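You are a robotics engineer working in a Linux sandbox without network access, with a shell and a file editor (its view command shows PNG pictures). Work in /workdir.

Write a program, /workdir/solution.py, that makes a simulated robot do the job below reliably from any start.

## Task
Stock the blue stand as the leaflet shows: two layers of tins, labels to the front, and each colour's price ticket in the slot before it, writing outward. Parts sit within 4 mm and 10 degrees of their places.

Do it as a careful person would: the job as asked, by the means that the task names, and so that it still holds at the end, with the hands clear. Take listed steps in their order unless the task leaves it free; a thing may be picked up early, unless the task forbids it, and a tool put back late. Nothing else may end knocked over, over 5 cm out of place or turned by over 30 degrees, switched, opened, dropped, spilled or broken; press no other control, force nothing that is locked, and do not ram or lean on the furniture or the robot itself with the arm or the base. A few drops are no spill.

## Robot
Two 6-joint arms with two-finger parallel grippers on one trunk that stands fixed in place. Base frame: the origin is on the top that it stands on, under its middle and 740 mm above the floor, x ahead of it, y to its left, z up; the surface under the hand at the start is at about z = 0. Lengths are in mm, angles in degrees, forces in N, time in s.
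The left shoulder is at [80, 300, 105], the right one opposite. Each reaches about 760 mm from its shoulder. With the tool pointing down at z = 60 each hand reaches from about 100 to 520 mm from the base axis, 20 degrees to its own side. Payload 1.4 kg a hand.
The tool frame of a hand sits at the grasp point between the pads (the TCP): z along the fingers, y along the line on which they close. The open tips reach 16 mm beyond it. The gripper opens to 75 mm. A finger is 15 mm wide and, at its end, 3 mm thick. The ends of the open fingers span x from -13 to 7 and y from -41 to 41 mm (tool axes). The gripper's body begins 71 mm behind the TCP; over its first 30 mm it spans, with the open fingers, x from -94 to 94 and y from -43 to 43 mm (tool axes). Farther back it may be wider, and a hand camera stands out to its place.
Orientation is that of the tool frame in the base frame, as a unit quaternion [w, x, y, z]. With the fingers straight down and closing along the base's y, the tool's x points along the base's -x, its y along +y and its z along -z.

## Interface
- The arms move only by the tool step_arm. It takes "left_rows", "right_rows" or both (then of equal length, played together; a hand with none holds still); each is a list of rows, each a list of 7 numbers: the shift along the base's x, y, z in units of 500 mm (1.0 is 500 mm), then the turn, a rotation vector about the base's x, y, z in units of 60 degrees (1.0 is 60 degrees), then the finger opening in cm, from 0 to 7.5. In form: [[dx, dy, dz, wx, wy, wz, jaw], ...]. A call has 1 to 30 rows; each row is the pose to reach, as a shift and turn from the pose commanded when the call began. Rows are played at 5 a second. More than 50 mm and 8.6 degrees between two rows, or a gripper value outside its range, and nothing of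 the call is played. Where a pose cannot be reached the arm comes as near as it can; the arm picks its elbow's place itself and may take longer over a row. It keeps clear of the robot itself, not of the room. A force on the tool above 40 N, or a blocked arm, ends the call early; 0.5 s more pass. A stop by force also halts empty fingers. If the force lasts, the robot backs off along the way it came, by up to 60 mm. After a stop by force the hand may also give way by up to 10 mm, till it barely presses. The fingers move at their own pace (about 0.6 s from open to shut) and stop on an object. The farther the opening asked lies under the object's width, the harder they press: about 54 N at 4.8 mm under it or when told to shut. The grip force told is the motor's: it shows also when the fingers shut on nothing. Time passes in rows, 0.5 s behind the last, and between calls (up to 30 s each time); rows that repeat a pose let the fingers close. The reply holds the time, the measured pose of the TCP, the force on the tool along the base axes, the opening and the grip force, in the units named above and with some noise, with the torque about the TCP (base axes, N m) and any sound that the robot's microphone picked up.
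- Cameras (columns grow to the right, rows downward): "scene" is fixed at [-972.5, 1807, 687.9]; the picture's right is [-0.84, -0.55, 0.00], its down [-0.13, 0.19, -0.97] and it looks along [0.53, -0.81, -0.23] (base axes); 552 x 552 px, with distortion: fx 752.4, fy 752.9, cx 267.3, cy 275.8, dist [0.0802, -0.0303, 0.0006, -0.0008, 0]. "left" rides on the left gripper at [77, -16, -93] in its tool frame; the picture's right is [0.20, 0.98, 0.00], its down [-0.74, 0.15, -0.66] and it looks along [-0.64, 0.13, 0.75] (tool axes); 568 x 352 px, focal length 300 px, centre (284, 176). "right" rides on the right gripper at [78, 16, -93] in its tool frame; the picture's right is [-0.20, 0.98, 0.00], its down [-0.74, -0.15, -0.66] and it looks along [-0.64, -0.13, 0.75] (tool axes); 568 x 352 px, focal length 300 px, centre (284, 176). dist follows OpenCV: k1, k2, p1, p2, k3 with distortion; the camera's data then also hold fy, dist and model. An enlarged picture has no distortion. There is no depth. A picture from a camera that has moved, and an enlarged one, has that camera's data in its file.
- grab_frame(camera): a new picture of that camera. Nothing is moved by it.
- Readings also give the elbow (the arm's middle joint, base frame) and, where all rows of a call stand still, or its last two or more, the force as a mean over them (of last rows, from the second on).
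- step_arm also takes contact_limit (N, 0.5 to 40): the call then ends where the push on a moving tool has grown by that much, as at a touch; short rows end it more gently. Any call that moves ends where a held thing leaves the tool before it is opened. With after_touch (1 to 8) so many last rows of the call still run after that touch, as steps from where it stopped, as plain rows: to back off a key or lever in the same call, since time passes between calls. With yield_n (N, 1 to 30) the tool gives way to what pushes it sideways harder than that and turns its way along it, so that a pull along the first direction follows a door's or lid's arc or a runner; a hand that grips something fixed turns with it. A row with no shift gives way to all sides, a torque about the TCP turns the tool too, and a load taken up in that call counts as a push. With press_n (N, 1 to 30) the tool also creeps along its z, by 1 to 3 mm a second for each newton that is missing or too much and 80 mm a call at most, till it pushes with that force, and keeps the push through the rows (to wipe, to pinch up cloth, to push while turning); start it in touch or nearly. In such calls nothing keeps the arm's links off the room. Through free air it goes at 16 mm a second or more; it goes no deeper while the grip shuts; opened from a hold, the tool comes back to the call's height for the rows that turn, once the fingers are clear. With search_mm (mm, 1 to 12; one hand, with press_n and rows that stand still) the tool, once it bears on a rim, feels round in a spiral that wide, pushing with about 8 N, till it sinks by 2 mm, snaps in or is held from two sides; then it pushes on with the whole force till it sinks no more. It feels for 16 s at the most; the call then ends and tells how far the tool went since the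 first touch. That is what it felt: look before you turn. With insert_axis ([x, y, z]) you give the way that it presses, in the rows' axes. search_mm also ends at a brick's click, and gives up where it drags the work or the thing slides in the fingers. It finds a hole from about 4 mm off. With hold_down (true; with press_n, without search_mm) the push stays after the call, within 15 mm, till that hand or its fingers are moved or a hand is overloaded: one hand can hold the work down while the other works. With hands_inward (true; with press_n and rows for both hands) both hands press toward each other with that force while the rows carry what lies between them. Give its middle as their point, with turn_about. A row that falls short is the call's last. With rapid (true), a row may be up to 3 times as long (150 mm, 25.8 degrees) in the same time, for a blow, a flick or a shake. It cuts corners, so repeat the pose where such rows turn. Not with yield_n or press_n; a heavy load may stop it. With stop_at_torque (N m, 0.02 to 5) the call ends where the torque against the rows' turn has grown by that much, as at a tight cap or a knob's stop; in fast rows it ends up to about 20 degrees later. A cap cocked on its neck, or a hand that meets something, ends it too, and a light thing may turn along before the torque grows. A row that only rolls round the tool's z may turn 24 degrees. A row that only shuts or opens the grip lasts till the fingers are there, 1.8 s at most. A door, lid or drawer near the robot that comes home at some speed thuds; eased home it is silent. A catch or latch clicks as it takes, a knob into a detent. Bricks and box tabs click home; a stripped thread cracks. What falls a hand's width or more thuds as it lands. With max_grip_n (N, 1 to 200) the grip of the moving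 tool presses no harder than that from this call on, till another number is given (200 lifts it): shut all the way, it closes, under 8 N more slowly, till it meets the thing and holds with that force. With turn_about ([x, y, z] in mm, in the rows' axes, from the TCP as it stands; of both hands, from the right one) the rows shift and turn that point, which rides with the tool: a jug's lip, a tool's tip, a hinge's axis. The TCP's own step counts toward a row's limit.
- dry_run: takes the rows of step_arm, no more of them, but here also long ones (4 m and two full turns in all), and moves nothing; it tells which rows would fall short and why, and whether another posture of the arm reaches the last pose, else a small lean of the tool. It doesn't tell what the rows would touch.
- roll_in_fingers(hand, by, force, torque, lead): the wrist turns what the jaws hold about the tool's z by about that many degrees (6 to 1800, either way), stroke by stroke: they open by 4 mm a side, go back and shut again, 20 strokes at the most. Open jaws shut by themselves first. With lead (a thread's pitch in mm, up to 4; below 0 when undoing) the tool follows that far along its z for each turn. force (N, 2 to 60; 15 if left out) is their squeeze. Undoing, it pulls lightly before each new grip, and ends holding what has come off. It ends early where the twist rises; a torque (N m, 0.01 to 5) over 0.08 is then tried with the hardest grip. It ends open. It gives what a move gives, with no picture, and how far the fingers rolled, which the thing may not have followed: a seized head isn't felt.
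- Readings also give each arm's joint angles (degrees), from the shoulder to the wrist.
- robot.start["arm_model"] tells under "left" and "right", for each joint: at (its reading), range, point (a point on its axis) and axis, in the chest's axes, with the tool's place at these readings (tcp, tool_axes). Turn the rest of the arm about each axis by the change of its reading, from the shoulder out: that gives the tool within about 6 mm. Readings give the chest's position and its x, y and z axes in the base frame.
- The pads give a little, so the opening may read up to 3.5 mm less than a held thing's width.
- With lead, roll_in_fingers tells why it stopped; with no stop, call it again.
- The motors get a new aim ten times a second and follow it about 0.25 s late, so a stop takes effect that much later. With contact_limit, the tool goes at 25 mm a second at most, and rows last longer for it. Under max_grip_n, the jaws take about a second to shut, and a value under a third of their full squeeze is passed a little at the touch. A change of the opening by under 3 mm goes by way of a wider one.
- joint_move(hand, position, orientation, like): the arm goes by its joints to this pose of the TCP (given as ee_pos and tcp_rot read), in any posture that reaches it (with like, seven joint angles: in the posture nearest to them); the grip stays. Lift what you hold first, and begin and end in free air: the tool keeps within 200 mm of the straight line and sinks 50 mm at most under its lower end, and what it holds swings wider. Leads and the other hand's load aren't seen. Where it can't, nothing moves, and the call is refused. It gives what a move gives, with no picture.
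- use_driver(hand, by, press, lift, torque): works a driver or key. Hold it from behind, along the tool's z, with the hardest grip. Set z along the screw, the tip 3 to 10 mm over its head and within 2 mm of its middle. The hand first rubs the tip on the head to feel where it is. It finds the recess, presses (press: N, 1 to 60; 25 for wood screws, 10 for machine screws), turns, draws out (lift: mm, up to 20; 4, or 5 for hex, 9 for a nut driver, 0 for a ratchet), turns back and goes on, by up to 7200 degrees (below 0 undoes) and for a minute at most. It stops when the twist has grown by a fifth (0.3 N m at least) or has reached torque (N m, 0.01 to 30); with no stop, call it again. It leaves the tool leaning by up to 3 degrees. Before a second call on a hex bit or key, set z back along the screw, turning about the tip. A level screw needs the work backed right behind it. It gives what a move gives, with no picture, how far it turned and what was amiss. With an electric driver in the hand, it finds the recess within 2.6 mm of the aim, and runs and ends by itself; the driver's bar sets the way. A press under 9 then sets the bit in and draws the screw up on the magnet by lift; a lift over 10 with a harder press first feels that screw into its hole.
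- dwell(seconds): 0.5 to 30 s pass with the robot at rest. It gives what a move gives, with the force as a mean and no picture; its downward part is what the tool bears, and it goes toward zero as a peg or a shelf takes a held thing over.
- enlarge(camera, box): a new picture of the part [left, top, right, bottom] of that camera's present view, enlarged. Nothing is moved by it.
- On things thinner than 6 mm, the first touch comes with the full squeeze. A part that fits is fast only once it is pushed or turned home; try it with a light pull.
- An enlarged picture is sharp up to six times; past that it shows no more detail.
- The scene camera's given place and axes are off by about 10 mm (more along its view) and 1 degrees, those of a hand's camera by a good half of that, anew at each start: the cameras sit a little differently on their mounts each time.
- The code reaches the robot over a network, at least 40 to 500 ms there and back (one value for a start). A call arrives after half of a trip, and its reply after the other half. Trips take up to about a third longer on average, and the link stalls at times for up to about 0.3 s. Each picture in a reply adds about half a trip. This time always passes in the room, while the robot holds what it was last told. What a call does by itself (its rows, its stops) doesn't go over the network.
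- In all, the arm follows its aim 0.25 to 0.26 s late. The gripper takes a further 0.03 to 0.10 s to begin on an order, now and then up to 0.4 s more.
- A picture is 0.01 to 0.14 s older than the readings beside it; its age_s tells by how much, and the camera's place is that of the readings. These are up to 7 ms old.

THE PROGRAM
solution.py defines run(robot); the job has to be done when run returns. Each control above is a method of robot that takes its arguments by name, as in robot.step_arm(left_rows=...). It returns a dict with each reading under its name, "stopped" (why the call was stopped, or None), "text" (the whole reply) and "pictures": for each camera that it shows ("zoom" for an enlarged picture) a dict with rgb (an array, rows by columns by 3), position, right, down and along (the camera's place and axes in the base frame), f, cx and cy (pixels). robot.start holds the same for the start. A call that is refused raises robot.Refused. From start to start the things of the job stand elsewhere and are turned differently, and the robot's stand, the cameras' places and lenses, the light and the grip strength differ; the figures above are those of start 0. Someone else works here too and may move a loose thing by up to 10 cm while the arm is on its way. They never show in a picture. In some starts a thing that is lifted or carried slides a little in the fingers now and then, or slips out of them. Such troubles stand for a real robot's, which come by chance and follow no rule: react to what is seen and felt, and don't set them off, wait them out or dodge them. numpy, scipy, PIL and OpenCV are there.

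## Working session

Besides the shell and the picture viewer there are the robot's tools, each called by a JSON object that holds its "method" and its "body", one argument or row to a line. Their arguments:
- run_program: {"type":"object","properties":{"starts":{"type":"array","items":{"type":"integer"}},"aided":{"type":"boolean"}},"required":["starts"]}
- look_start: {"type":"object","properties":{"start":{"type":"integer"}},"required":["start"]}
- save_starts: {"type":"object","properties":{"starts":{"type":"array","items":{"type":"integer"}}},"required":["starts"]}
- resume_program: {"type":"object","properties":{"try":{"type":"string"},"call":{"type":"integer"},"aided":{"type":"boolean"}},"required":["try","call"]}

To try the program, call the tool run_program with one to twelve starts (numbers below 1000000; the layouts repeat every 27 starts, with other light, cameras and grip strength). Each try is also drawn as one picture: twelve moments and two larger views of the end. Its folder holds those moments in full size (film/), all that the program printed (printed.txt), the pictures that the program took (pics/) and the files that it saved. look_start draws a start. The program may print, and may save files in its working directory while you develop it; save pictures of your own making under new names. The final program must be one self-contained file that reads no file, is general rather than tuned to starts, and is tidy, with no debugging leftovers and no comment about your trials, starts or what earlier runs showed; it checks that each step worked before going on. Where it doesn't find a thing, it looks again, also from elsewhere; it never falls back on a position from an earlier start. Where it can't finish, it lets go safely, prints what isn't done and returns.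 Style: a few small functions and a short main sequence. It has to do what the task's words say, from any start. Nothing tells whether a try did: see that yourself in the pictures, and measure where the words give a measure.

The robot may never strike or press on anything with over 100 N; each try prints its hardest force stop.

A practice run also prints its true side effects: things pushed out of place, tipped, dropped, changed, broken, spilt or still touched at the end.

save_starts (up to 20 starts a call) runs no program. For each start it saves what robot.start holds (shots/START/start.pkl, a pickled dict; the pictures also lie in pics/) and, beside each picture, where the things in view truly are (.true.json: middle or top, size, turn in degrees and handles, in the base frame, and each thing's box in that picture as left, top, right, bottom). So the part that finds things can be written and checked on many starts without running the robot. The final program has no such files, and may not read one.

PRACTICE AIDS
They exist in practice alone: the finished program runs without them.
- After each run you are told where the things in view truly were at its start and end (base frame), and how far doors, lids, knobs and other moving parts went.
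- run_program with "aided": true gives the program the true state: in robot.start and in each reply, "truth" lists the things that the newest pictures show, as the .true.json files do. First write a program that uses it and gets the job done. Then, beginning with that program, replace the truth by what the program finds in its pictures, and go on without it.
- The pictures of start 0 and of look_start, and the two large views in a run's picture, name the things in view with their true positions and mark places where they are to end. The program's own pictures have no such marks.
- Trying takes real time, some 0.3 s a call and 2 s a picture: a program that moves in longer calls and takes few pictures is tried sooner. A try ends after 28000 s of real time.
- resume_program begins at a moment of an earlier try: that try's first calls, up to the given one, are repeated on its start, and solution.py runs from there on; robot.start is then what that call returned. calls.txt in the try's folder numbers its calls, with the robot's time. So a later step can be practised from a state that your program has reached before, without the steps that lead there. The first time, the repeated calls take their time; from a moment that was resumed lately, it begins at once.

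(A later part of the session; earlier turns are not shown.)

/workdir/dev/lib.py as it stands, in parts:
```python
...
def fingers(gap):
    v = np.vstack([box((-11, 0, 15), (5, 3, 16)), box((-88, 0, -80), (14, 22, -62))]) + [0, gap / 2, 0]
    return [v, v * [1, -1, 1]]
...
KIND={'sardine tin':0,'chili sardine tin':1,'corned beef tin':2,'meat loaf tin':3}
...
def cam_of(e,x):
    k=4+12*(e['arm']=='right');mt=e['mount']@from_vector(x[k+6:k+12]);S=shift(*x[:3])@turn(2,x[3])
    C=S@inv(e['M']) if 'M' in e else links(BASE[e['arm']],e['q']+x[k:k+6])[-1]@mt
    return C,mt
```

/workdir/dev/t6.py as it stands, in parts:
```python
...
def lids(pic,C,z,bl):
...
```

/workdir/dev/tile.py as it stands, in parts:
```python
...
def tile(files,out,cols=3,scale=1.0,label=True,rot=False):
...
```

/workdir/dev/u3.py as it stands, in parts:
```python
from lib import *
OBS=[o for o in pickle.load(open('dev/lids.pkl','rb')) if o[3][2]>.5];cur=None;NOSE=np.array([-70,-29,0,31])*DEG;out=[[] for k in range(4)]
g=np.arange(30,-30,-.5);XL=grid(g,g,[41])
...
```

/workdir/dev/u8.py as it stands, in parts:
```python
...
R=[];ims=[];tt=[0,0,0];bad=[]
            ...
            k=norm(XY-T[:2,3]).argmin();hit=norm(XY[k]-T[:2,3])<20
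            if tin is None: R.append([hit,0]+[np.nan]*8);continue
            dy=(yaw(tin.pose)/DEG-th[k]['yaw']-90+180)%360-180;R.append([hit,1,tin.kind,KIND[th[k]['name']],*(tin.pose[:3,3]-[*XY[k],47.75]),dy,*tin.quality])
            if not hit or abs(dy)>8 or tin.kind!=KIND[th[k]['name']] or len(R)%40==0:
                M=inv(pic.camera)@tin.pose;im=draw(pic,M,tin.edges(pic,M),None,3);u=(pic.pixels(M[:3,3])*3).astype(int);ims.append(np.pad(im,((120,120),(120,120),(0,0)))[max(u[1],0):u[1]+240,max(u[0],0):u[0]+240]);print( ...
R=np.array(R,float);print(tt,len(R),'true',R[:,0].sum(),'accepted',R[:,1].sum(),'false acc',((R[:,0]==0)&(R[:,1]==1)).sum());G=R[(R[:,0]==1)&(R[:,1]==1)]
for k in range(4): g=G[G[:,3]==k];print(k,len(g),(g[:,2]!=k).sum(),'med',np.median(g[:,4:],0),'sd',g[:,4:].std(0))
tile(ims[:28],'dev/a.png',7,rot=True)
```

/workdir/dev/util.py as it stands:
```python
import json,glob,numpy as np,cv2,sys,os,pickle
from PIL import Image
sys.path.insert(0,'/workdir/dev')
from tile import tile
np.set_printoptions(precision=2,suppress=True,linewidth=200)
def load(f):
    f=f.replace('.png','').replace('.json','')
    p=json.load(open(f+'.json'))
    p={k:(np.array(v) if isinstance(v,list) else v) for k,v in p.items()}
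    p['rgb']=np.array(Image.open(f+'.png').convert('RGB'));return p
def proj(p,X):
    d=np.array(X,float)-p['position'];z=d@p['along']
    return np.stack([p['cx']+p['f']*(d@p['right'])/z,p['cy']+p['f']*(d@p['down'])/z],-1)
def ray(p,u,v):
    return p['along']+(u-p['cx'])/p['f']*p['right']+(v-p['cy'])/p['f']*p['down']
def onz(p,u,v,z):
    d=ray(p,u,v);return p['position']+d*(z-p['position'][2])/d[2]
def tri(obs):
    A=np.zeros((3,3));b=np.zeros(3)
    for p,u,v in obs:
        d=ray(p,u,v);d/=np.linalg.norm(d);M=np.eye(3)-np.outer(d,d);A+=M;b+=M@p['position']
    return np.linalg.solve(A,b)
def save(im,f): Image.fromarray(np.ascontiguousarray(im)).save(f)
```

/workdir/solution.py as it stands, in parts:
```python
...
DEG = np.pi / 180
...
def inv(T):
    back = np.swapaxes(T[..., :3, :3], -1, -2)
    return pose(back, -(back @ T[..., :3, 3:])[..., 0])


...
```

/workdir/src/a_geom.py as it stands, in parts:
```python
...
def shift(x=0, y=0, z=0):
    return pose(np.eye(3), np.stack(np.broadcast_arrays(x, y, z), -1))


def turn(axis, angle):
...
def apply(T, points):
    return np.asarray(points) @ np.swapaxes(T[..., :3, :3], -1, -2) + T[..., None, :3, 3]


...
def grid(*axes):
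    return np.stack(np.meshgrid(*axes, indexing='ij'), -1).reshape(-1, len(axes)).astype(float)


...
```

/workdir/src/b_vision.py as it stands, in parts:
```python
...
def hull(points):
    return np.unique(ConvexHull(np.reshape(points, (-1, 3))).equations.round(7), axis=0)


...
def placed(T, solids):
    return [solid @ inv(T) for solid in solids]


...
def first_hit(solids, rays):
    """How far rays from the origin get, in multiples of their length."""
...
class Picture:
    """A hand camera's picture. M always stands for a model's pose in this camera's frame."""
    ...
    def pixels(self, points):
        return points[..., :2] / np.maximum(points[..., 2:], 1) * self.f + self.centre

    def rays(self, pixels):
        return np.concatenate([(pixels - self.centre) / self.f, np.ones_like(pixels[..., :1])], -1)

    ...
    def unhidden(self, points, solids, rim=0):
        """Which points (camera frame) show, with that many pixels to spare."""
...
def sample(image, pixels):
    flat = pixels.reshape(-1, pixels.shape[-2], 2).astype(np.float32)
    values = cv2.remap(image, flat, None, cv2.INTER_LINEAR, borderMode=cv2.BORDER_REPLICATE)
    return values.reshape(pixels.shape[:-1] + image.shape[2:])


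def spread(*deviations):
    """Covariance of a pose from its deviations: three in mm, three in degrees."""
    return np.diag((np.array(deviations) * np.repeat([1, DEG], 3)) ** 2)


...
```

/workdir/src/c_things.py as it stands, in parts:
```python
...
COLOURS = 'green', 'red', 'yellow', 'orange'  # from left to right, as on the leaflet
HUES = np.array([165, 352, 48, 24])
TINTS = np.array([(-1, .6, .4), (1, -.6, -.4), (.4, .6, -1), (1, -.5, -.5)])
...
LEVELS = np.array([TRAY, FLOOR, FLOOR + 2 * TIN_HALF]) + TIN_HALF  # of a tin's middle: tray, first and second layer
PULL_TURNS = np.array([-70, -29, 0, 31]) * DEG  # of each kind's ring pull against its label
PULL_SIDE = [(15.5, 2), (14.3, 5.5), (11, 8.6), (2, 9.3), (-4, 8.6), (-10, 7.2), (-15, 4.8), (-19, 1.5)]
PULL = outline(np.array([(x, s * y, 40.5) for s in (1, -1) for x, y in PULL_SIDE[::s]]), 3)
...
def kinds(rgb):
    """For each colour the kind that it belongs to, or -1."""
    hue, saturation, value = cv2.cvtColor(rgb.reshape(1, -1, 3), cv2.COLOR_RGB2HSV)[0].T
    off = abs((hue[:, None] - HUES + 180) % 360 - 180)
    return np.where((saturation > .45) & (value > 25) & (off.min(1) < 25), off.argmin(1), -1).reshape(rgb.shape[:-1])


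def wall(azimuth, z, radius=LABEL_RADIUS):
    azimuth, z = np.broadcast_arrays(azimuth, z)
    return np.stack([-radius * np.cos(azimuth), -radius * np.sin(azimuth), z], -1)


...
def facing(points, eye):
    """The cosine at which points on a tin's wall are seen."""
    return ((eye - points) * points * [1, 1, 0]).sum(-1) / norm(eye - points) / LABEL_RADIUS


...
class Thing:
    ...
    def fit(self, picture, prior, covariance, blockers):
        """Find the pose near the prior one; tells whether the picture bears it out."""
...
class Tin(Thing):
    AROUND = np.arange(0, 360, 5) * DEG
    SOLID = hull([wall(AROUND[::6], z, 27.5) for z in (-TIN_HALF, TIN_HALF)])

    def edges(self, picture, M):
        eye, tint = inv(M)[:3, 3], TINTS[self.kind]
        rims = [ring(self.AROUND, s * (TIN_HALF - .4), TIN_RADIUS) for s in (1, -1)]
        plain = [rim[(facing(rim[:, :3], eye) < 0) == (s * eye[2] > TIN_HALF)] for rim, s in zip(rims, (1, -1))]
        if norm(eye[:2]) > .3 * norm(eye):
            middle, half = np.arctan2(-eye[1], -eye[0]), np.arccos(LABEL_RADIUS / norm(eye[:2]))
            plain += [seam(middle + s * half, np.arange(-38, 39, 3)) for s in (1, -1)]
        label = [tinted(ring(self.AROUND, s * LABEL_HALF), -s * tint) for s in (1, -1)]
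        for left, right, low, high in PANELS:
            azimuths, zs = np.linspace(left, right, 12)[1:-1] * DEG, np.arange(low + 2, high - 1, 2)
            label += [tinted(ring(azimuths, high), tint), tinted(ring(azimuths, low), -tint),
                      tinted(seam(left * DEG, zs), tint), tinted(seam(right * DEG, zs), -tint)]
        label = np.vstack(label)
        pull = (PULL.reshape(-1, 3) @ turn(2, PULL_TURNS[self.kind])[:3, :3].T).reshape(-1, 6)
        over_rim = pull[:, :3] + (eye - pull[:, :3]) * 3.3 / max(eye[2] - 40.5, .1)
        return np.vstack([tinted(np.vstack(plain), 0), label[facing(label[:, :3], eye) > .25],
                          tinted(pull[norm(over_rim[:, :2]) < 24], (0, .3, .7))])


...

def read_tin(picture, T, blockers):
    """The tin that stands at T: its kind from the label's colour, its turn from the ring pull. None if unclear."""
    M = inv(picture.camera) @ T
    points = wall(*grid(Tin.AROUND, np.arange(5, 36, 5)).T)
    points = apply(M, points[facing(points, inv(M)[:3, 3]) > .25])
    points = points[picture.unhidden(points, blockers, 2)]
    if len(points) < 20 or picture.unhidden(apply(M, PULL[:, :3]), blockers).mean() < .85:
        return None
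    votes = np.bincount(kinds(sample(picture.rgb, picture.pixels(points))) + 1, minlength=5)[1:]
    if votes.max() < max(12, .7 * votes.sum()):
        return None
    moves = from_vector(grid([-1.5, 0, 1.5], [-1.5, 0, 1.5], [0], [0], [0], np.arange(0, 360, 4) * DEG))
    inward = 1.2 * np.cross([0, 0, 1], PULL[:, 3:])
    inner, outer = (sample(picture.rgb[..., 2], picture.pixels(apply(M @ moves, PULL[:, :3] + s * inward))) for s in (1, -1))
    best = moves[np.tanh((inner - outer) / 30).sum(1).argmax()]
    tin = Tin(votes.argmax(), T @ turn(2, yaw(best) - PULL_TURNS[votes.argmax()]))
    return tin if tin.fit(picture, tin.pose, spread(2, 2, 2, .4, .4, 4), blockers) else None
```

```bash
cd /workdir; export OMP_NUM_THREADS=1; python3 - <<'E'
s=open('src/c_things.py').read()
s=s.replace("    AROUND = np.arange(0, 360, 5) * DEG\n","").replace("self.AROUND","AROUND").replace("Tin.AROUND","AROUND").replace("PULL_TURNS = np","AROUND = np.arange(0, 360, 5) * DEG\nPULL_TURNS = np",1)
open('src/c_things.py','w').write(s)
E
python3 dev/u8.py
```

```text
0 009_start0/ 8 [  1.     1.     1.     1.     0.51   2.59   1.89 148.79 170.     0.6 ]
1 009_start0/ 15 [  0.     1.     3.     0.    -4.51 -77.14  -3.03  -2.18  92.     0.62]
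2 009_start0/ 30 [  0.     1.     3.     1.    74.35 -43.57  -2.13  72.45 180.     0.65]
3 009_start0/ 30 [  1.     1.     0.     0.     0.73  -0.48  -2.44   1.5  132.     0.73]
4 009_start0/ 32 [  0.     1.     3.     1.    74.66 -41.4   -2.35  74.08 113.     0.58]
5 009_start0/ 33 [  1.     1.     1.     1.     1.45  -0.91  -0.52 -48.69 151.     0.63]
6 009_start0/ 33 [  0.     1.     3.     1.    74.5  -41.66  -0.26  74.16  65.     0.54]
7 009_start0/ 35 [  1.     1.     1.     1.     2.27  -2.48  -2.68 -86.03 123.     0.68]
8 009_start0/ 35 [  0.     1.     3.     1.    75.12 -43.01  -1.06  72.6  118.     0.69]
9 009_start14 6 [  0.     1.     3.     2.   -71.16  44.32  -0.08  23.99 107.     0.88]
10 009_start14 8 [   1.      1.      1.      1.      1.23    2.62    1.68 -130.71  114.      0.58]
11 009_start14 8 [  1.     1.     1.     1.     0.76   2.64   2.48 126.59 177.     0.63]
12 009_start14 10 [  0.     1.     3.     1.     3.44  84.98  -1.32 -27.08 158.     0.79]
13 009_start14 10 [  1.     1.     3.     3.    -3.72  -3.56  -3.2  -89.79  86.     0.53]
14 009_start14 12 [  0.     1.     3.     0.    -1.65 -78.42  -1.45  -6.59 178.     0.76]
15 009_start14 12 [  1.     1.     3.     3.    -1.11   3.86  -1.37   3.44 108.     0.63]
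16 009_start14 13 [  0.     1.     3.     1.     2.92  84.17  -0.26 -27.4  103.     0.75]
17 009_start14 13 [  1.     1.     2.     2.    -3.18  -2.6   -2.85 116.86 107.     0.6 ]
18 009_start14 28 [  0.     1.     3.     1.    68.38 -52.31  -1.28  71.8  119.     0.61]
19 009_start14 30 [  0.     1.     3.     1.    68.43 -50.34  -1.43  72.39 155.     0.7 ]
20 009_start14 31 [  0.     1.     3.     0.    14.22  80.32  -1.87  72.45 116.     0.57]
21 009_start14 31 [  1.     1.     3.     3.     3.97  -2.41   1.08 -95.9   91.     0.54]
22 009_start14 32 [ 0.    1.    3.    0.   14.42 77.92 -0.91 72.38 64.    0.58]
23 009_start14 33 [  0.     1.     3.     0.    11.59  83.03  -0.96  75.09 104.     0.62]
24 009_start14 33 [  1.     1.     3.     3.     2.17   0.36   0.83 159.43 103.     0.52]
25 009_start16 2 [  1.     1.     2.     2.     1.    -0.48   0.36  45.55 102.     0.61]
26 009_start16 4 [  0.     1.     3.     0.    11.55 -81.88  -1.04  -8.9  198.     0.74]
27 009_start16 4 [  1.     1.     1.     1.    -0.5    2.23   1.82 -84.22  84.     0.64]
28 009_start16 12 [  1.     1.     0.     0.    -3.75   3.81  -1.96  -1.35 114.     0.56]
29 009_start16 13 [  1.     1.     2.     0.    -0.21  -0.6   -1.59 -72.47 107.     0.72]
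30 009_start16 16 [  1.     1.     1.     1.     0.67  -0.29  -0.87 170.31 115.     0.64]
31 009_start16 20 [  1.     1.     2.     2.    -2.53  -2.58   2.03   9.46 114.     0.73]
32 009_start16 20 [  1.     1.     2.     2.    -0.03  -0.54  -0.81  18.55 175.     0.73]
33 009_start16 22 [  1.     1.     2.     2.    -1.12  -2.51   0.93  36.94 123.     0.68]
34 009_start16 24 [   0.      1.      3.      1.    -14.2    82.28    1.72 -143.24  117.      0.52]
35 009_start16 28 [  0.     1.     3.     1.   -13.21  84.27   0.16 -31.82 150.     0.69]
36 009_start16 28 [  1.     1.     3.     1.     0.06   0.3   -0.23 -63.73 162.     0.83]
37 009_start16 30 [  1.     1.     1.     1.     0.77  -0.7   -1.39 165.56 144.     0.55]
38 009_start16 30 [  0.     1.     3.     3.     7.89 -84.08  -0.79  16.2  133.     0.64]
39 009_start16 31 [  1.     1.     2.     0.     1.32  -0.61   0.03 -67.75 124.     0.66]
40 009_start16 31 [  0.     1.     3.     1.    78.97 -36.29  -1.91  72.48 109.     0.62]
41 009_start16 32 [  1.     1.     3.     1.     2.35  -2.27  -0.24 -65.48 124.     0.87]
42 009_start16 32 [  1.     1.     1.     1.     2.36  -3.    -0.31 -49.26 105.     0.5 ]
43 009_start16 32 [  0.     1.     3.     0.    -5.47  78.67  -0.48  70.54 142.     0.65]
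44 009_start16 33 [  0.     1.     3.     1.    77.42 -35.65  -0.92  72.95 107.     0.54]
45 009_start18 10 [  0.     1.     3.     0.   -14.35 -80.35  -0.46  -4.91  89.     0.79]
46 009_start18 12 [  0.     1.     3.     0.   -19.96 -81.46  -1.29  -6.67 127.     0.81]
47 009_start18 12 [  1.     1.     0.     0.    -5.19  -2.32  -1.49  -2.17 125.     0.75]
48 009_start18 28 [  1.     1.     1.     1.    -0.48   0.44   0.89 155.08 134.     0.5 ]
49 009_start18 28 [  0.     1.     3.     1.    72.08 -42.1    0.26  71.08 162.     0.68]
50 009_start18 30 [  0.     1.     3.     3.     0.27 -84.74  -0.35  17.03 168.     0.7 ]
51 009_start18 31 [  1.     1.     3.     1.     1.13   0.57  -1.46 -63.54 128.     0.72]
52 009_start18 31 [  0.     1.     3.     1.    74.36 -41.82  -2.29  72.32 127.     0.6 ]
53 009_start18 32 [  0.     1.     3.     1.    68.68 -39.8   -1.26  71.44 138.     0.67]
54 009_start18 33 [  0.     1.     3.     1.    74.13 -41.98  -2.08  72.66 100.     0.61]
55 009_start18 35 [   1.      1.      0.      0.     -1.65    0.83   -0.17 -170.24   94.      0.68]
56 009_start18 35 [  1.     1.     1.     1.    -2.01  -0.43  -0.96 161.86 140.     0.53]
57 009_start18 35 [  0.     1.     3.     1.    69.59 -40.08   0.06  72.06 144.     0.66]
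58 009_start2/ 10 [  1.     1.     1.     1.     0.12   4.36  -0.35 -88.56  65.     0.61]
59 009_start2/ 10 [  0.     1.     3.     0.    -5.37 -79.89  -1.06 176.44 110.     0.54]
60 009_start2/ 10 [  1.     1.     2.     2.     0.89   2.17  -0.5  -27.18 111.     0.65]
61 009_start2/ 14 [  0.     1.     3.     0.    -8.89 -80.75  -4.2   -8.84 115.     0.71]
62 009_start2/ 31 [  0.     1.     3.     1.    72.17 -48.81  -2.9   73.   126.     0.64]
63 009_start2/ 32 [  1.     1.     1.     1.     2.52   0.51  -1.06 -84.15 119.     0.58]
64 009_start2/ 32 [   1.      1.      1.      1.      1.66    1.39    1.49 -174.05  137.      0.59]
65 009_start2/ 32 [  0.     1.     3.     3.    -4.94 -84.01   0.14  16.19 153.     0.67]
66 009_start21 6 [  1.     1.     2.     0.     0.89  -0.65  -1.13 -68.16 105.     0.58]
67 009_start21 8 [   1.      1.      1.      1.      0.23    2.37    1.57 -115.22  157.      0.67]
68 009_start21 13 [  1.     1.     2.     0.    -1.81  -1.63   0.79 -71.09  93.     0.55]
69 009_start21 17 [  1.     1.     2.     0.     0.4    4.09  -2.91 -67.49 110.     0.52]
70 009_start21 22 [  1.     1.     3.     1.     1.6   -0.06  -2.16 -62.    88.     0.77]
71 009_start21 26 [  1.     1.     1.     1.     0.64  -0.3   -1.52 171.51 123.     0.64]
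72 009_start21 30 [  0.     1.     3.     3.     2.23 -85.35  -1.9   16.75 175.     0.68]
73 009_start21 31 [  0.     1.     3.     1.    76.37  40.05   0.67 -71.44  96.     0.6 ]
74 009_start21 31 [  1.     1.     2.     0.     2.89  -2.51  -2.56 -68.09  97.     0.51]
75 009_start21 32 [  1.     1.     2.     0.     3.28  -3.12  -0.46 -69.38 120.     0.63]
76 009_start21 32 [  0.     1.     3.     0.     3.29  80.32  -1.68  71.03 125.     0.61]
77 009_start21 32 [  1.     1.     2.     0.     4.21  -2.86  -1.59 -68.33 101.     0.56]
78 009_start21 33 [  1.     1.     3.     1.     1.19   0.29  -1.28 -63.   129.     0.86]
79 009_start21 33 [  0.     1.     3.     0.     1.21  83.51  -2.33  72.24 110.     0.56]
80 009_start24 14 [  0.     1.     3.     0.    -3.53 -81.62  -3.94  -9.74 136.     0.68]
81 009_start24 31 [  0.     1.     3.     1.    72.98 -44.62  -1.88  72.3  159.     0.7 ]
82 009_start24 32 [  0.     1.     3.     1.    71.21 -44.5    0.23  72.63 174.     0.72]
83 009_start6/ 0 [ 1.    1.    2.    2.    1.06  1.33 -2.37 56.44 88.    0.56]
84 009_start6/ 10 [  1.     1.     2.     2.     2.75  -0.13  -4.67   0.87 117.     0.59]
85 009_start6/ 14 [  0.     1.     3.     0.    -0.34 -81.24  -4.66 -10.47 139.     0.68]
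86 009_start6/ 16 [  1.     1.     2.     2.     0.67   0.01  -0.56 -18.57 132.     0.64]
87 009_start6/ 28 [  0.     1.     3.     3.    -0.2  -80.97   0.55  15.96 136.     0.67]
88 009_start6/ 31 [  0.     1.     3.     0.     0.59  77.77  -1.84  70.92 153.     0.71]
89 009_start6/ 32 [  0.     1.     3.     1.    73.34 -42.91  -0.78  71.62 178.     0.71]
90 009_start6/ 32 [  1.     1.     0.     0.     0.07  -0.21  -0.97   5.01 106.     0.61]
91 009_start6/ 35 [  1.     1.     1.     1.     0.85  -4.85   0.13 128.81 150.     0.55]
92 009_start6/ 35 [  1.     1.     1.     1.     0.84  -1.82  -0.03 -94.57  96.     0.66]
93 009_start6/ 35 [  0.     1.     3.     1.    73.41 -42.56   1.18  72.29 151.     0.7 ]
94 009_start9/ 16 [  1.     1.     0.     0.     1.48  -0.18  -2.61   1.45 137.     0.73]
95 009_start9/ 22 [  1.     1.     1.     1.    -0.01  -2.04   0.4   39.34 143.     0.66]
96 009_start9/ 24 [  1.     1.     1.     1.     0.37  -0.36   0.56 -14.36 171.     0.8 ]
97 009_start9/ 28 [  1.     1.     1.     1.     0.54   0.01   0.13  33.21 148.     0.73]
98 009_start9/ 30 [  1.     1.     1.     1.    -0.12   0.65  -0.99 159.36 120.     0.57]
99 009_start9/ 30 [  0.     1.     3.     3.     5.82 -82.65  -0.24  16.67 128.     0.62]
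100 009_start9/ 31 [  0.     1.     3.     1.    76.93 -36.66  -1.83  73.17 116.     0.66]
101 009_start9/ 32 [  0.     1.     3.     1.    74.02 -36.04  -0.49  74.06 141.     0.65]
102 009_start9/ 33 [  0.     1.     3.     1.    75.91 -36.75  -0.88  72.69  98.     0.53]
[32.56933283805847, 65.92918682098389, 216] 602 true 494.0 accepted 337.0 false acc 49
0 46 8 med [  0.76  -0.54  -1.42   0.18 123.5    0.7 ] sd [ 2.43  2.32  1.28 35.25 23.51  0.09]
1 64 5 med [  0.74  -0.58  -1.01  -1.18 153.     0.74] sd [ 1.14  1.98  1.28 73.23 30.62  0.1 ]
2 121 0 med [  0.48  -0.1   -1.52   0.57 121.     0.67] sd [ 1.84  2.12  1.29 13.32 27.25  0.08]
3 57 0 med [  0.54  -0.2   -1.36   1.39 122.     0.65] sd [ 2.15  2.09  1.28 27.46 26.7   0.08]
```

View /workdir/dev/a.png

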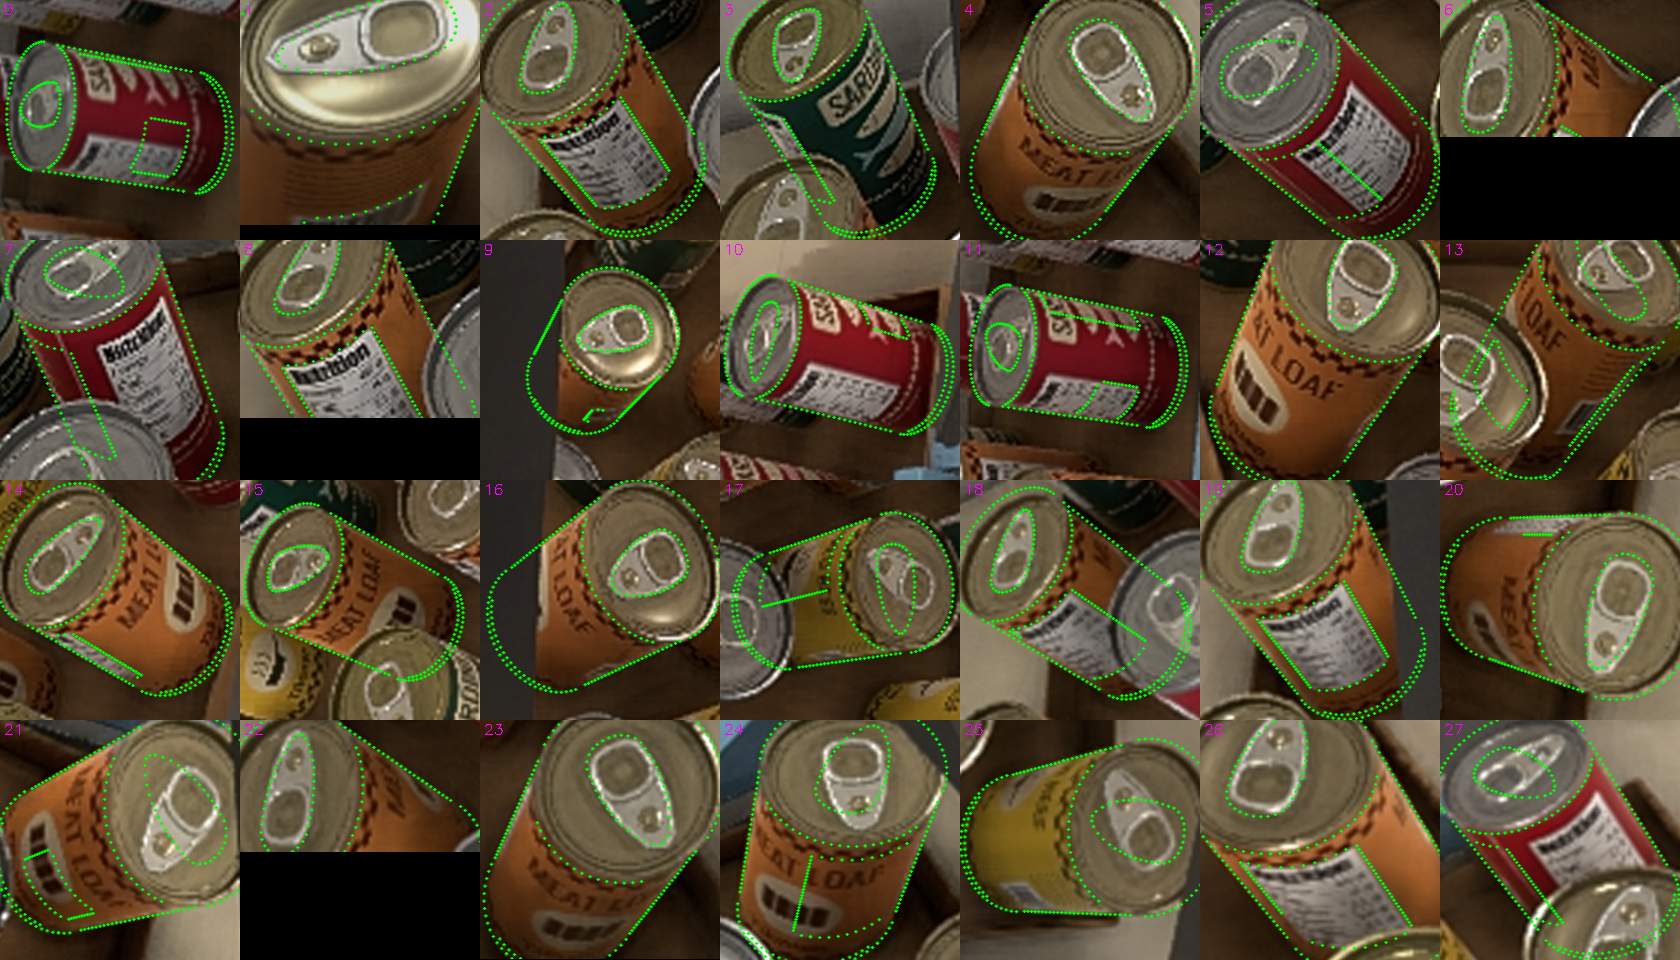

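```bash
cd /workdir; export OMP_NUM_THREADS=1; python3 - <<'E'
s=open('src/c_things.py').read()
i=s.index('def read_tin')
s=s[:i]+'''def detail(image):
    return cv2.GaussianBlur(image, (0, 0), 1) - cv2.GaussianBlur(image, (0, 0), 5)


def match_pull(picture, M):
    """How well the lid matches a ring pull turned by each of the angles AROUND."""
    drawn = np.zeros((91, 91), np.float32)
    cv2.fillPoly(drawn, [np.rint(45 + 2 * PULL[:, 1::-1]).astype(np.int32)], 1)
    cv2.ellipse(drawn, (45, 58), (12, 13), 0, 0, 360, 0, -1)
    cv2.circle(drawn, (45, 26), 5, 0, -1)
    span = np.arange(-26.5, 27, .5)
    lid = sample(picture.rgb[..., 2], picture.pixels(apply(M, grid(span, span, [40.5]))).reshape(len(span), len(span), 2))
    lid, drawn = np.tanh(8 * detail(np.log(lid + 20))), detail(drawn)
    turned = [cv2.warpAffine(drawn, cv2.getRotationMatrix2D((45, 45), angle / DEG, 1), (91, 91)) for angle in AROUND]
    return np.array([cv2.matchTemplate(lid, one, cv2.TM_CCORR).max() for one in turned]) / abs(drawn).sum()


def read_tin(picture, T, blockers):
    """The tin that stands at T: its kind from the label's colour, its turn from the ring pull. None if unclear."""
    M = inv(picture.camera) @ T
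    points = wall(*grid(AROUND, np.arange(0, 39, 4)).T)
    points = apply(M, points[facing(points, inv(M)[:3, 3]) > .25])
    points = points[picture.unhidden(points, blockers, 2)]
    if len(points) < 30 or picture.unhidden(apply(M, PULL[:, :3]), blockers).mean() < .85:
        return None
    votes = np.bincount(kinds(sample(picture.rgb, picture.pixels(points))) + 1, minlength=5)[1:]
    match = match_pull(picture, M)
    best = AROUND[match.argmax()]
    if votes.max() < max(.15 * len(points), .75 * votes.sum()) or match.max() < match[np.cos(AROUND - best) < .8].max() + .0:
        return None
    tin = Tin(votes.argmax(), T @ turn(2, best - PULL_TURNS[votes.argmax()]))
    tin.dbg = match.max(), match.max() - match[np.cos(AROUND - best) < .8].max(), votes.max() / len(points), votes.max() / votes.sum()
    return tin if tin.fit(picture, tin.pose, spread(2, 2, 2, .4, .4, 3), blockers) else None
'''
s=s.replace("""    return np.where((saturation > .45) & (value > 25) & (off.min(1) < 25), off.argmin(1), -1).reshape(rgb.shape[:-1])""","""    kind = off.argmin(1)
    return np.where((saturation > SATURATIONS[kind]) & (value > 25) & (off.min(1) < 30), kind, -1).reshape(rgb.shape[:-1])""")
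s=s.replace("HUES = np.array([165, 352, 48, 24])","HUES, SATURATIONS = np.array([155, 352, 48, 24]), np.array([.25, .55, .64, .62])")
open('src/c_things.py','w').write(s)
s=open('dev/u8.py').read()
s=s.replace("[np.nan]*8","[np.nan]*12").replace("*tin.quality])","*tin.quality,*tin.dbg])").replace("if not hit or abs(dy)>8 or tin.kind!=KIND[th[k]['name']] or len(R)%40==0:","if (not hit and tin.kind!=3) or hit and (abs(dy)>8 or tin.kind!=KIND[th[k]['name']]):").replace(";print(len(ims)-1,d[5:16],n,np.array(R[-1]))",";len(ims)<15 and print(len(ims)-1,np.array(R[-1][2:]))")
s=s.replace("tile(ims[:28]","print(len(ims),np.percentile(G[:,8:],[2,10,50],axis=0));tile(ims[:14]")
open('dev/u8.py','w').write(s)
E
python3 dev/u8.py
```

```text
0 [  1.     1.     0.5    2.34   2.   127.66 171.     0.61   0.17   0.06   0.29   0.98]
1 [  1.     1.     0.75  -0.77  -1.73  -8.17 156.     0.83   0.44   0.2    0.49   0.96]
2 [  1.     1.     0.41   1.14   1.23 125.57 138.     0.56   0.14   0.     0.33   0.97]
3 [  1.     1.     0.73   2.34   1.88  48.37 160.     0.55   0.14   0.     0.33   0.94]
4 [ 3.    3.   -0.59 -0.98  0.92 47.45 86.    0.67  0.34  0.18  0.8   0.97]
5 [  1.     1.    -0.55   2.21   1.95 -47.65  78.     0.58   0.25   0.     0.38   0.76]
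6 [   1.      1.     -0.41   -1.59    0.88 -147.61  145.      0.52    0.21    0.01    0.39    0.89]
7 [ 1.    1.   -1.36  5.67  1.6  -8.46 63.    0.51  0.42  0.15  0.45  0.85]
8 [  1.     1.     0.12   2.31   2.2  126.24 165.     0.59   0.17   0.04   0.32   0.92]
9 [  3.     1.     1.57  -0.08  -2.11 -63.12  86.     0.75   0.42   0.19   0.2    0.93]
10 [  3.     1.     1.19   0.29  -1.28 -62.97 129.     0.86   0.44   0.19   0.74   0.86]
11 [  1.     1.     0.84  -4.83   0.13 133.   139.     0.51   0.17   0.02   0.32   1.  ]
12 [  1.     1.     0.97  -1.48   0.59  -8.81 145.     0.61   0.18   0.01   0.47   0.92]
[25.704047441482544, 85.94856095314026, 216] 602 true 494.0 accepted 352.0 false acc 50
0 47 0 med [  0.73  -0.22  -1.51   1.44 132.     0.73   0.64   0.28   0.22   1.  ] sd [ 2.35  2.31  1.53  1.67 25.65  0.08  0.09  0.04  0.06  0.03]
1 76 2 med [  0.58  -0.64  -0.93  -1.26 160.5    0.75   0.42   0.19   0.35   0.94] sd [ 1.02  1.99  1.28 36.41 28.03  0.09  0.1   0.07  0.09  0.07]
2 122 0 med [  0.47  -0.12  -1.54   0.49 122.     0.67   0.56   0.23   0.69   1.  ] sd [ 1.81  2.06  1.31  1.47 27.63  0.08  0.06  0.04  0.11  0.01]
3 57 0 med [  0.53  -0.01  -1.27   1.64 121.     0.66   0.58   0.26   0.76   1.  ] sd [ 2.02  2.01  1.24  6.23 27.27  0.08  0.07  0.06  0.19  0.  ]
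13 [[ 75.02   0.52   0.19   0.02   0.17   0.8 ]
 [ 93.1    0.58   0.39   0.15   0.22   0.91]
 [132.     0.7    0.55   0.23   0.58   1.  ]]
```

View /workdir/dev/a.png

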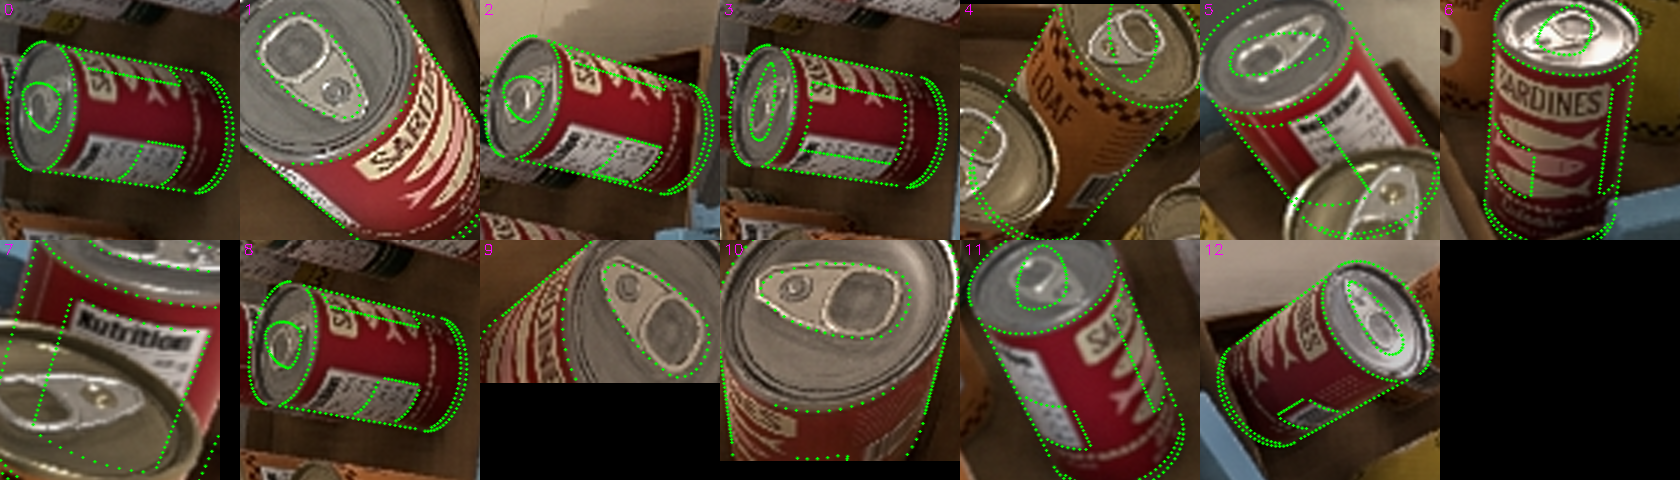

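```bash
cd /workdir; export OMP_NUM_THREADS=1; cat > dev/u9.py <<'E'
from lib import *
OBS=[o for o in pickle.load(open('dev/lids.pkl','rb')) if o[3][2]>.55];cur=None;R={}
for d,n,t,l,C in OBS:
    if d!=cur: cur=d;x,Lc=pickle.load(open(d,'rb'));L=pickle.load(open(d.replace('cal','log'),'rb'))
    pic=Picture(L[n]['pic']);k=KIND[t['name']];M=inv(C)@shift(l[0],l[1],47)@turn(2,(t['yaw']+90)*DEG);mt=cam_of(Lc[n],x)[1];hand=placed(inv(mt),[hull(f) for f in fingers(75)])
    g=grid(np.arange(4,568,8),np.arange(4,352,8));grey=np.median(sample(pic.rgb,g[np.isfinite(first_hit(hand,pic.rays(g)))]),0);grey/=grey.mean()
    P=wall(*grid(AROUND,np.arange(0,39,4)).T);P=apply(M,P[facing(P,inv(M)[:3,3])>.3]);P=P[pic.unhidden(P,hand,2)]
    if len(P)<30: continue
    c=sample(pic.rgb,pic.pixels(P));row=[]
    for cc in (c,c/grey):
        h,s,v=cv2.cvtColor(cc[None].astype(np.float32),cv2.COLOR_RGB2HSV)[0].T;h=(h-HUES[k]+180)%360-180;m=abs(h)<[70,25,20,20][k]
        m&=s>=np.percentile(s[m],50) if m.any() else False;row+=[np.median(h[m])+HUES[k],np.median(s[m])] if m.any() else [np.nan]*2
    R.setdefault((d[9:16],L[n]['arm'][0]),[]).append([k,*row,*grey])
import warnings;warnings.simplefilter('ignore')
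for key,r in R.items():
    r=np.array(r);print(key,np.median(r[:,5:],0),r[:,5:].std(0),' | '.join('%3.0f %.2f>%3.0f %.2f'%tuple(np.nanmedian(r[r[:,0]==k,1:5],0)) if (r[:,0]==k).any() else ' '*17 for k in range(4)))
E
python3 dev/u9.py
```

```text
('start0/', 'l') [1.01 1.   0.98] [0.01 0.   0.02] 138 0.39>141 0.40 | 355 0.81>354 0.80 |  45 0.77> 45 0.76 |  26 0.74> 26 0.74
('start0/', 'r') [1.04 1.01 0.96] [0.01 0.   0.01] 149 0.59>153 0.59 | 360 0.78>359 0.76 |  44 0.73> 47 0.71 |  26 0.72> 26 0.71
('start14', 'l') [1.08 1.   0.92] [0.01 0.   0.01] 149 0.52>155 0.52 | 359 0.78>357 0.76 |  41 0.79> 45 0.76 |  25 0.80> 27 0.78
('start14', 'r') [1.05 1.01 0.95] [0.01 0.01 0.01] 145 0.53>150 0.54 | 360 0.79>360 0.77 |  44 0.79> 46 0.77 |  24 0.79> 25 0.76
('start16', 'l') [1.06 1.   0.94] [0.01 0.   0.01] 149 0.53>153 0.54 | 363 0.82>361 0.77 |  42 0.79> 45 0.76 |  26 0.78> 28 0.75
('start16', 'r') [1.1  0.99 0.9 ] [0.02 0.   0.02] 140 0.48>147 0.49 | 362 0.78>361 0.72 |  42 0.79> 47 0.75 |  24 0.79> 27 0.73
('start18', 'l') [0.98 1.02 1.01] [0.01 0.01 0.02] 158 0.62>159 0.61 | 356 0.76>356 0.76 |  48 0.75> 45 0.76 |  28 0.72> 27 0.73
('start18', 'r') [1.01 1.01 0.98] [0.01 0.01 0.01] 152 0.51>158 0.50 | 362 0.76>361 0.75 |  47 0.72> 45 0.72 |  27 0.71> 25 0.71
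('start2/', 'l') [1.06 1.   0.94] [0.02 0.01 0.02] 136 0.37>138 0.40 | 364 0.78>363 0.74 |  43 0.77> 46 0.74 |  25 0.76> 27 0.72
('start2/', 'r') [1.02 1.   0.97] [0.01 0.01 0.01] 147 0.30>147 0.31 | 361 0.61>359 0.68 |  45 0.73> 47 0.73 |  25 0.70> 26 0.69
('start21', 'l') [1.13 1.   0.87] [0.01 0.01 0.02] 137 0.53>129 0.45 | 358 0.83>356 0.80 |  40 0.82> 46 0.77 |  25 0.79> 27 0.72
('start21', 'r') [1.14 0.99 0.88] [0.01 0.   0.01] 127 0.44>143 0.47 | 364 0.80>361 0.74 |  40 0.80> 48 0.75 |  24 0.76> 26 0.71
('start24', 'l') [1.08 0.99 0.93] [0.01 0.   0.01] 147 0.50>155 0.50 | 370 0.83>368 0.74 |  41 0.79> 45 0.76 |  24 0.74> 27 0.71
('start24', 'r') [1.09 0.98 0.93] [0.01 0.01 0.01] 152 0.48>157 0.48 | 360 0.78>358 0.76 |  41 0.77> 47 0.73 |  24 0.74> 28 0.70
('start6/', 'l') [1.02 0.99 0.98] [0.01 0.01 0.01] 149 0.43>146 0.42 | 365 0.83>366 0.83 |  43 0.77> 44 0.76 |  25 0.74> 26 0.74
('start6/', 'r') [1. 1. 1.] [0.01 0.01 0.01] 150 0.44>150 0.44 | 358 0.75>358 0.73 |  45 0.75> 45 0.75 |  26 0.70> 26 0.70
('start9/', 'l') [1.08 0.99 0.92] [0.01 0.   0.01] 147 0.54>148 0.47 | 364 0.74>362 0.66 |  41 0.78> 46 0.74 |  25 0.78> 27 0.74
('start9/', 'r') [1.06 0.98 0.96] [0.01 0.   0.01] 133 0.35>137 0.37 | 356 0.73>355 0.72 |  42 0.76> 46 0.73 |  24 0.75> 26 0.73
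```

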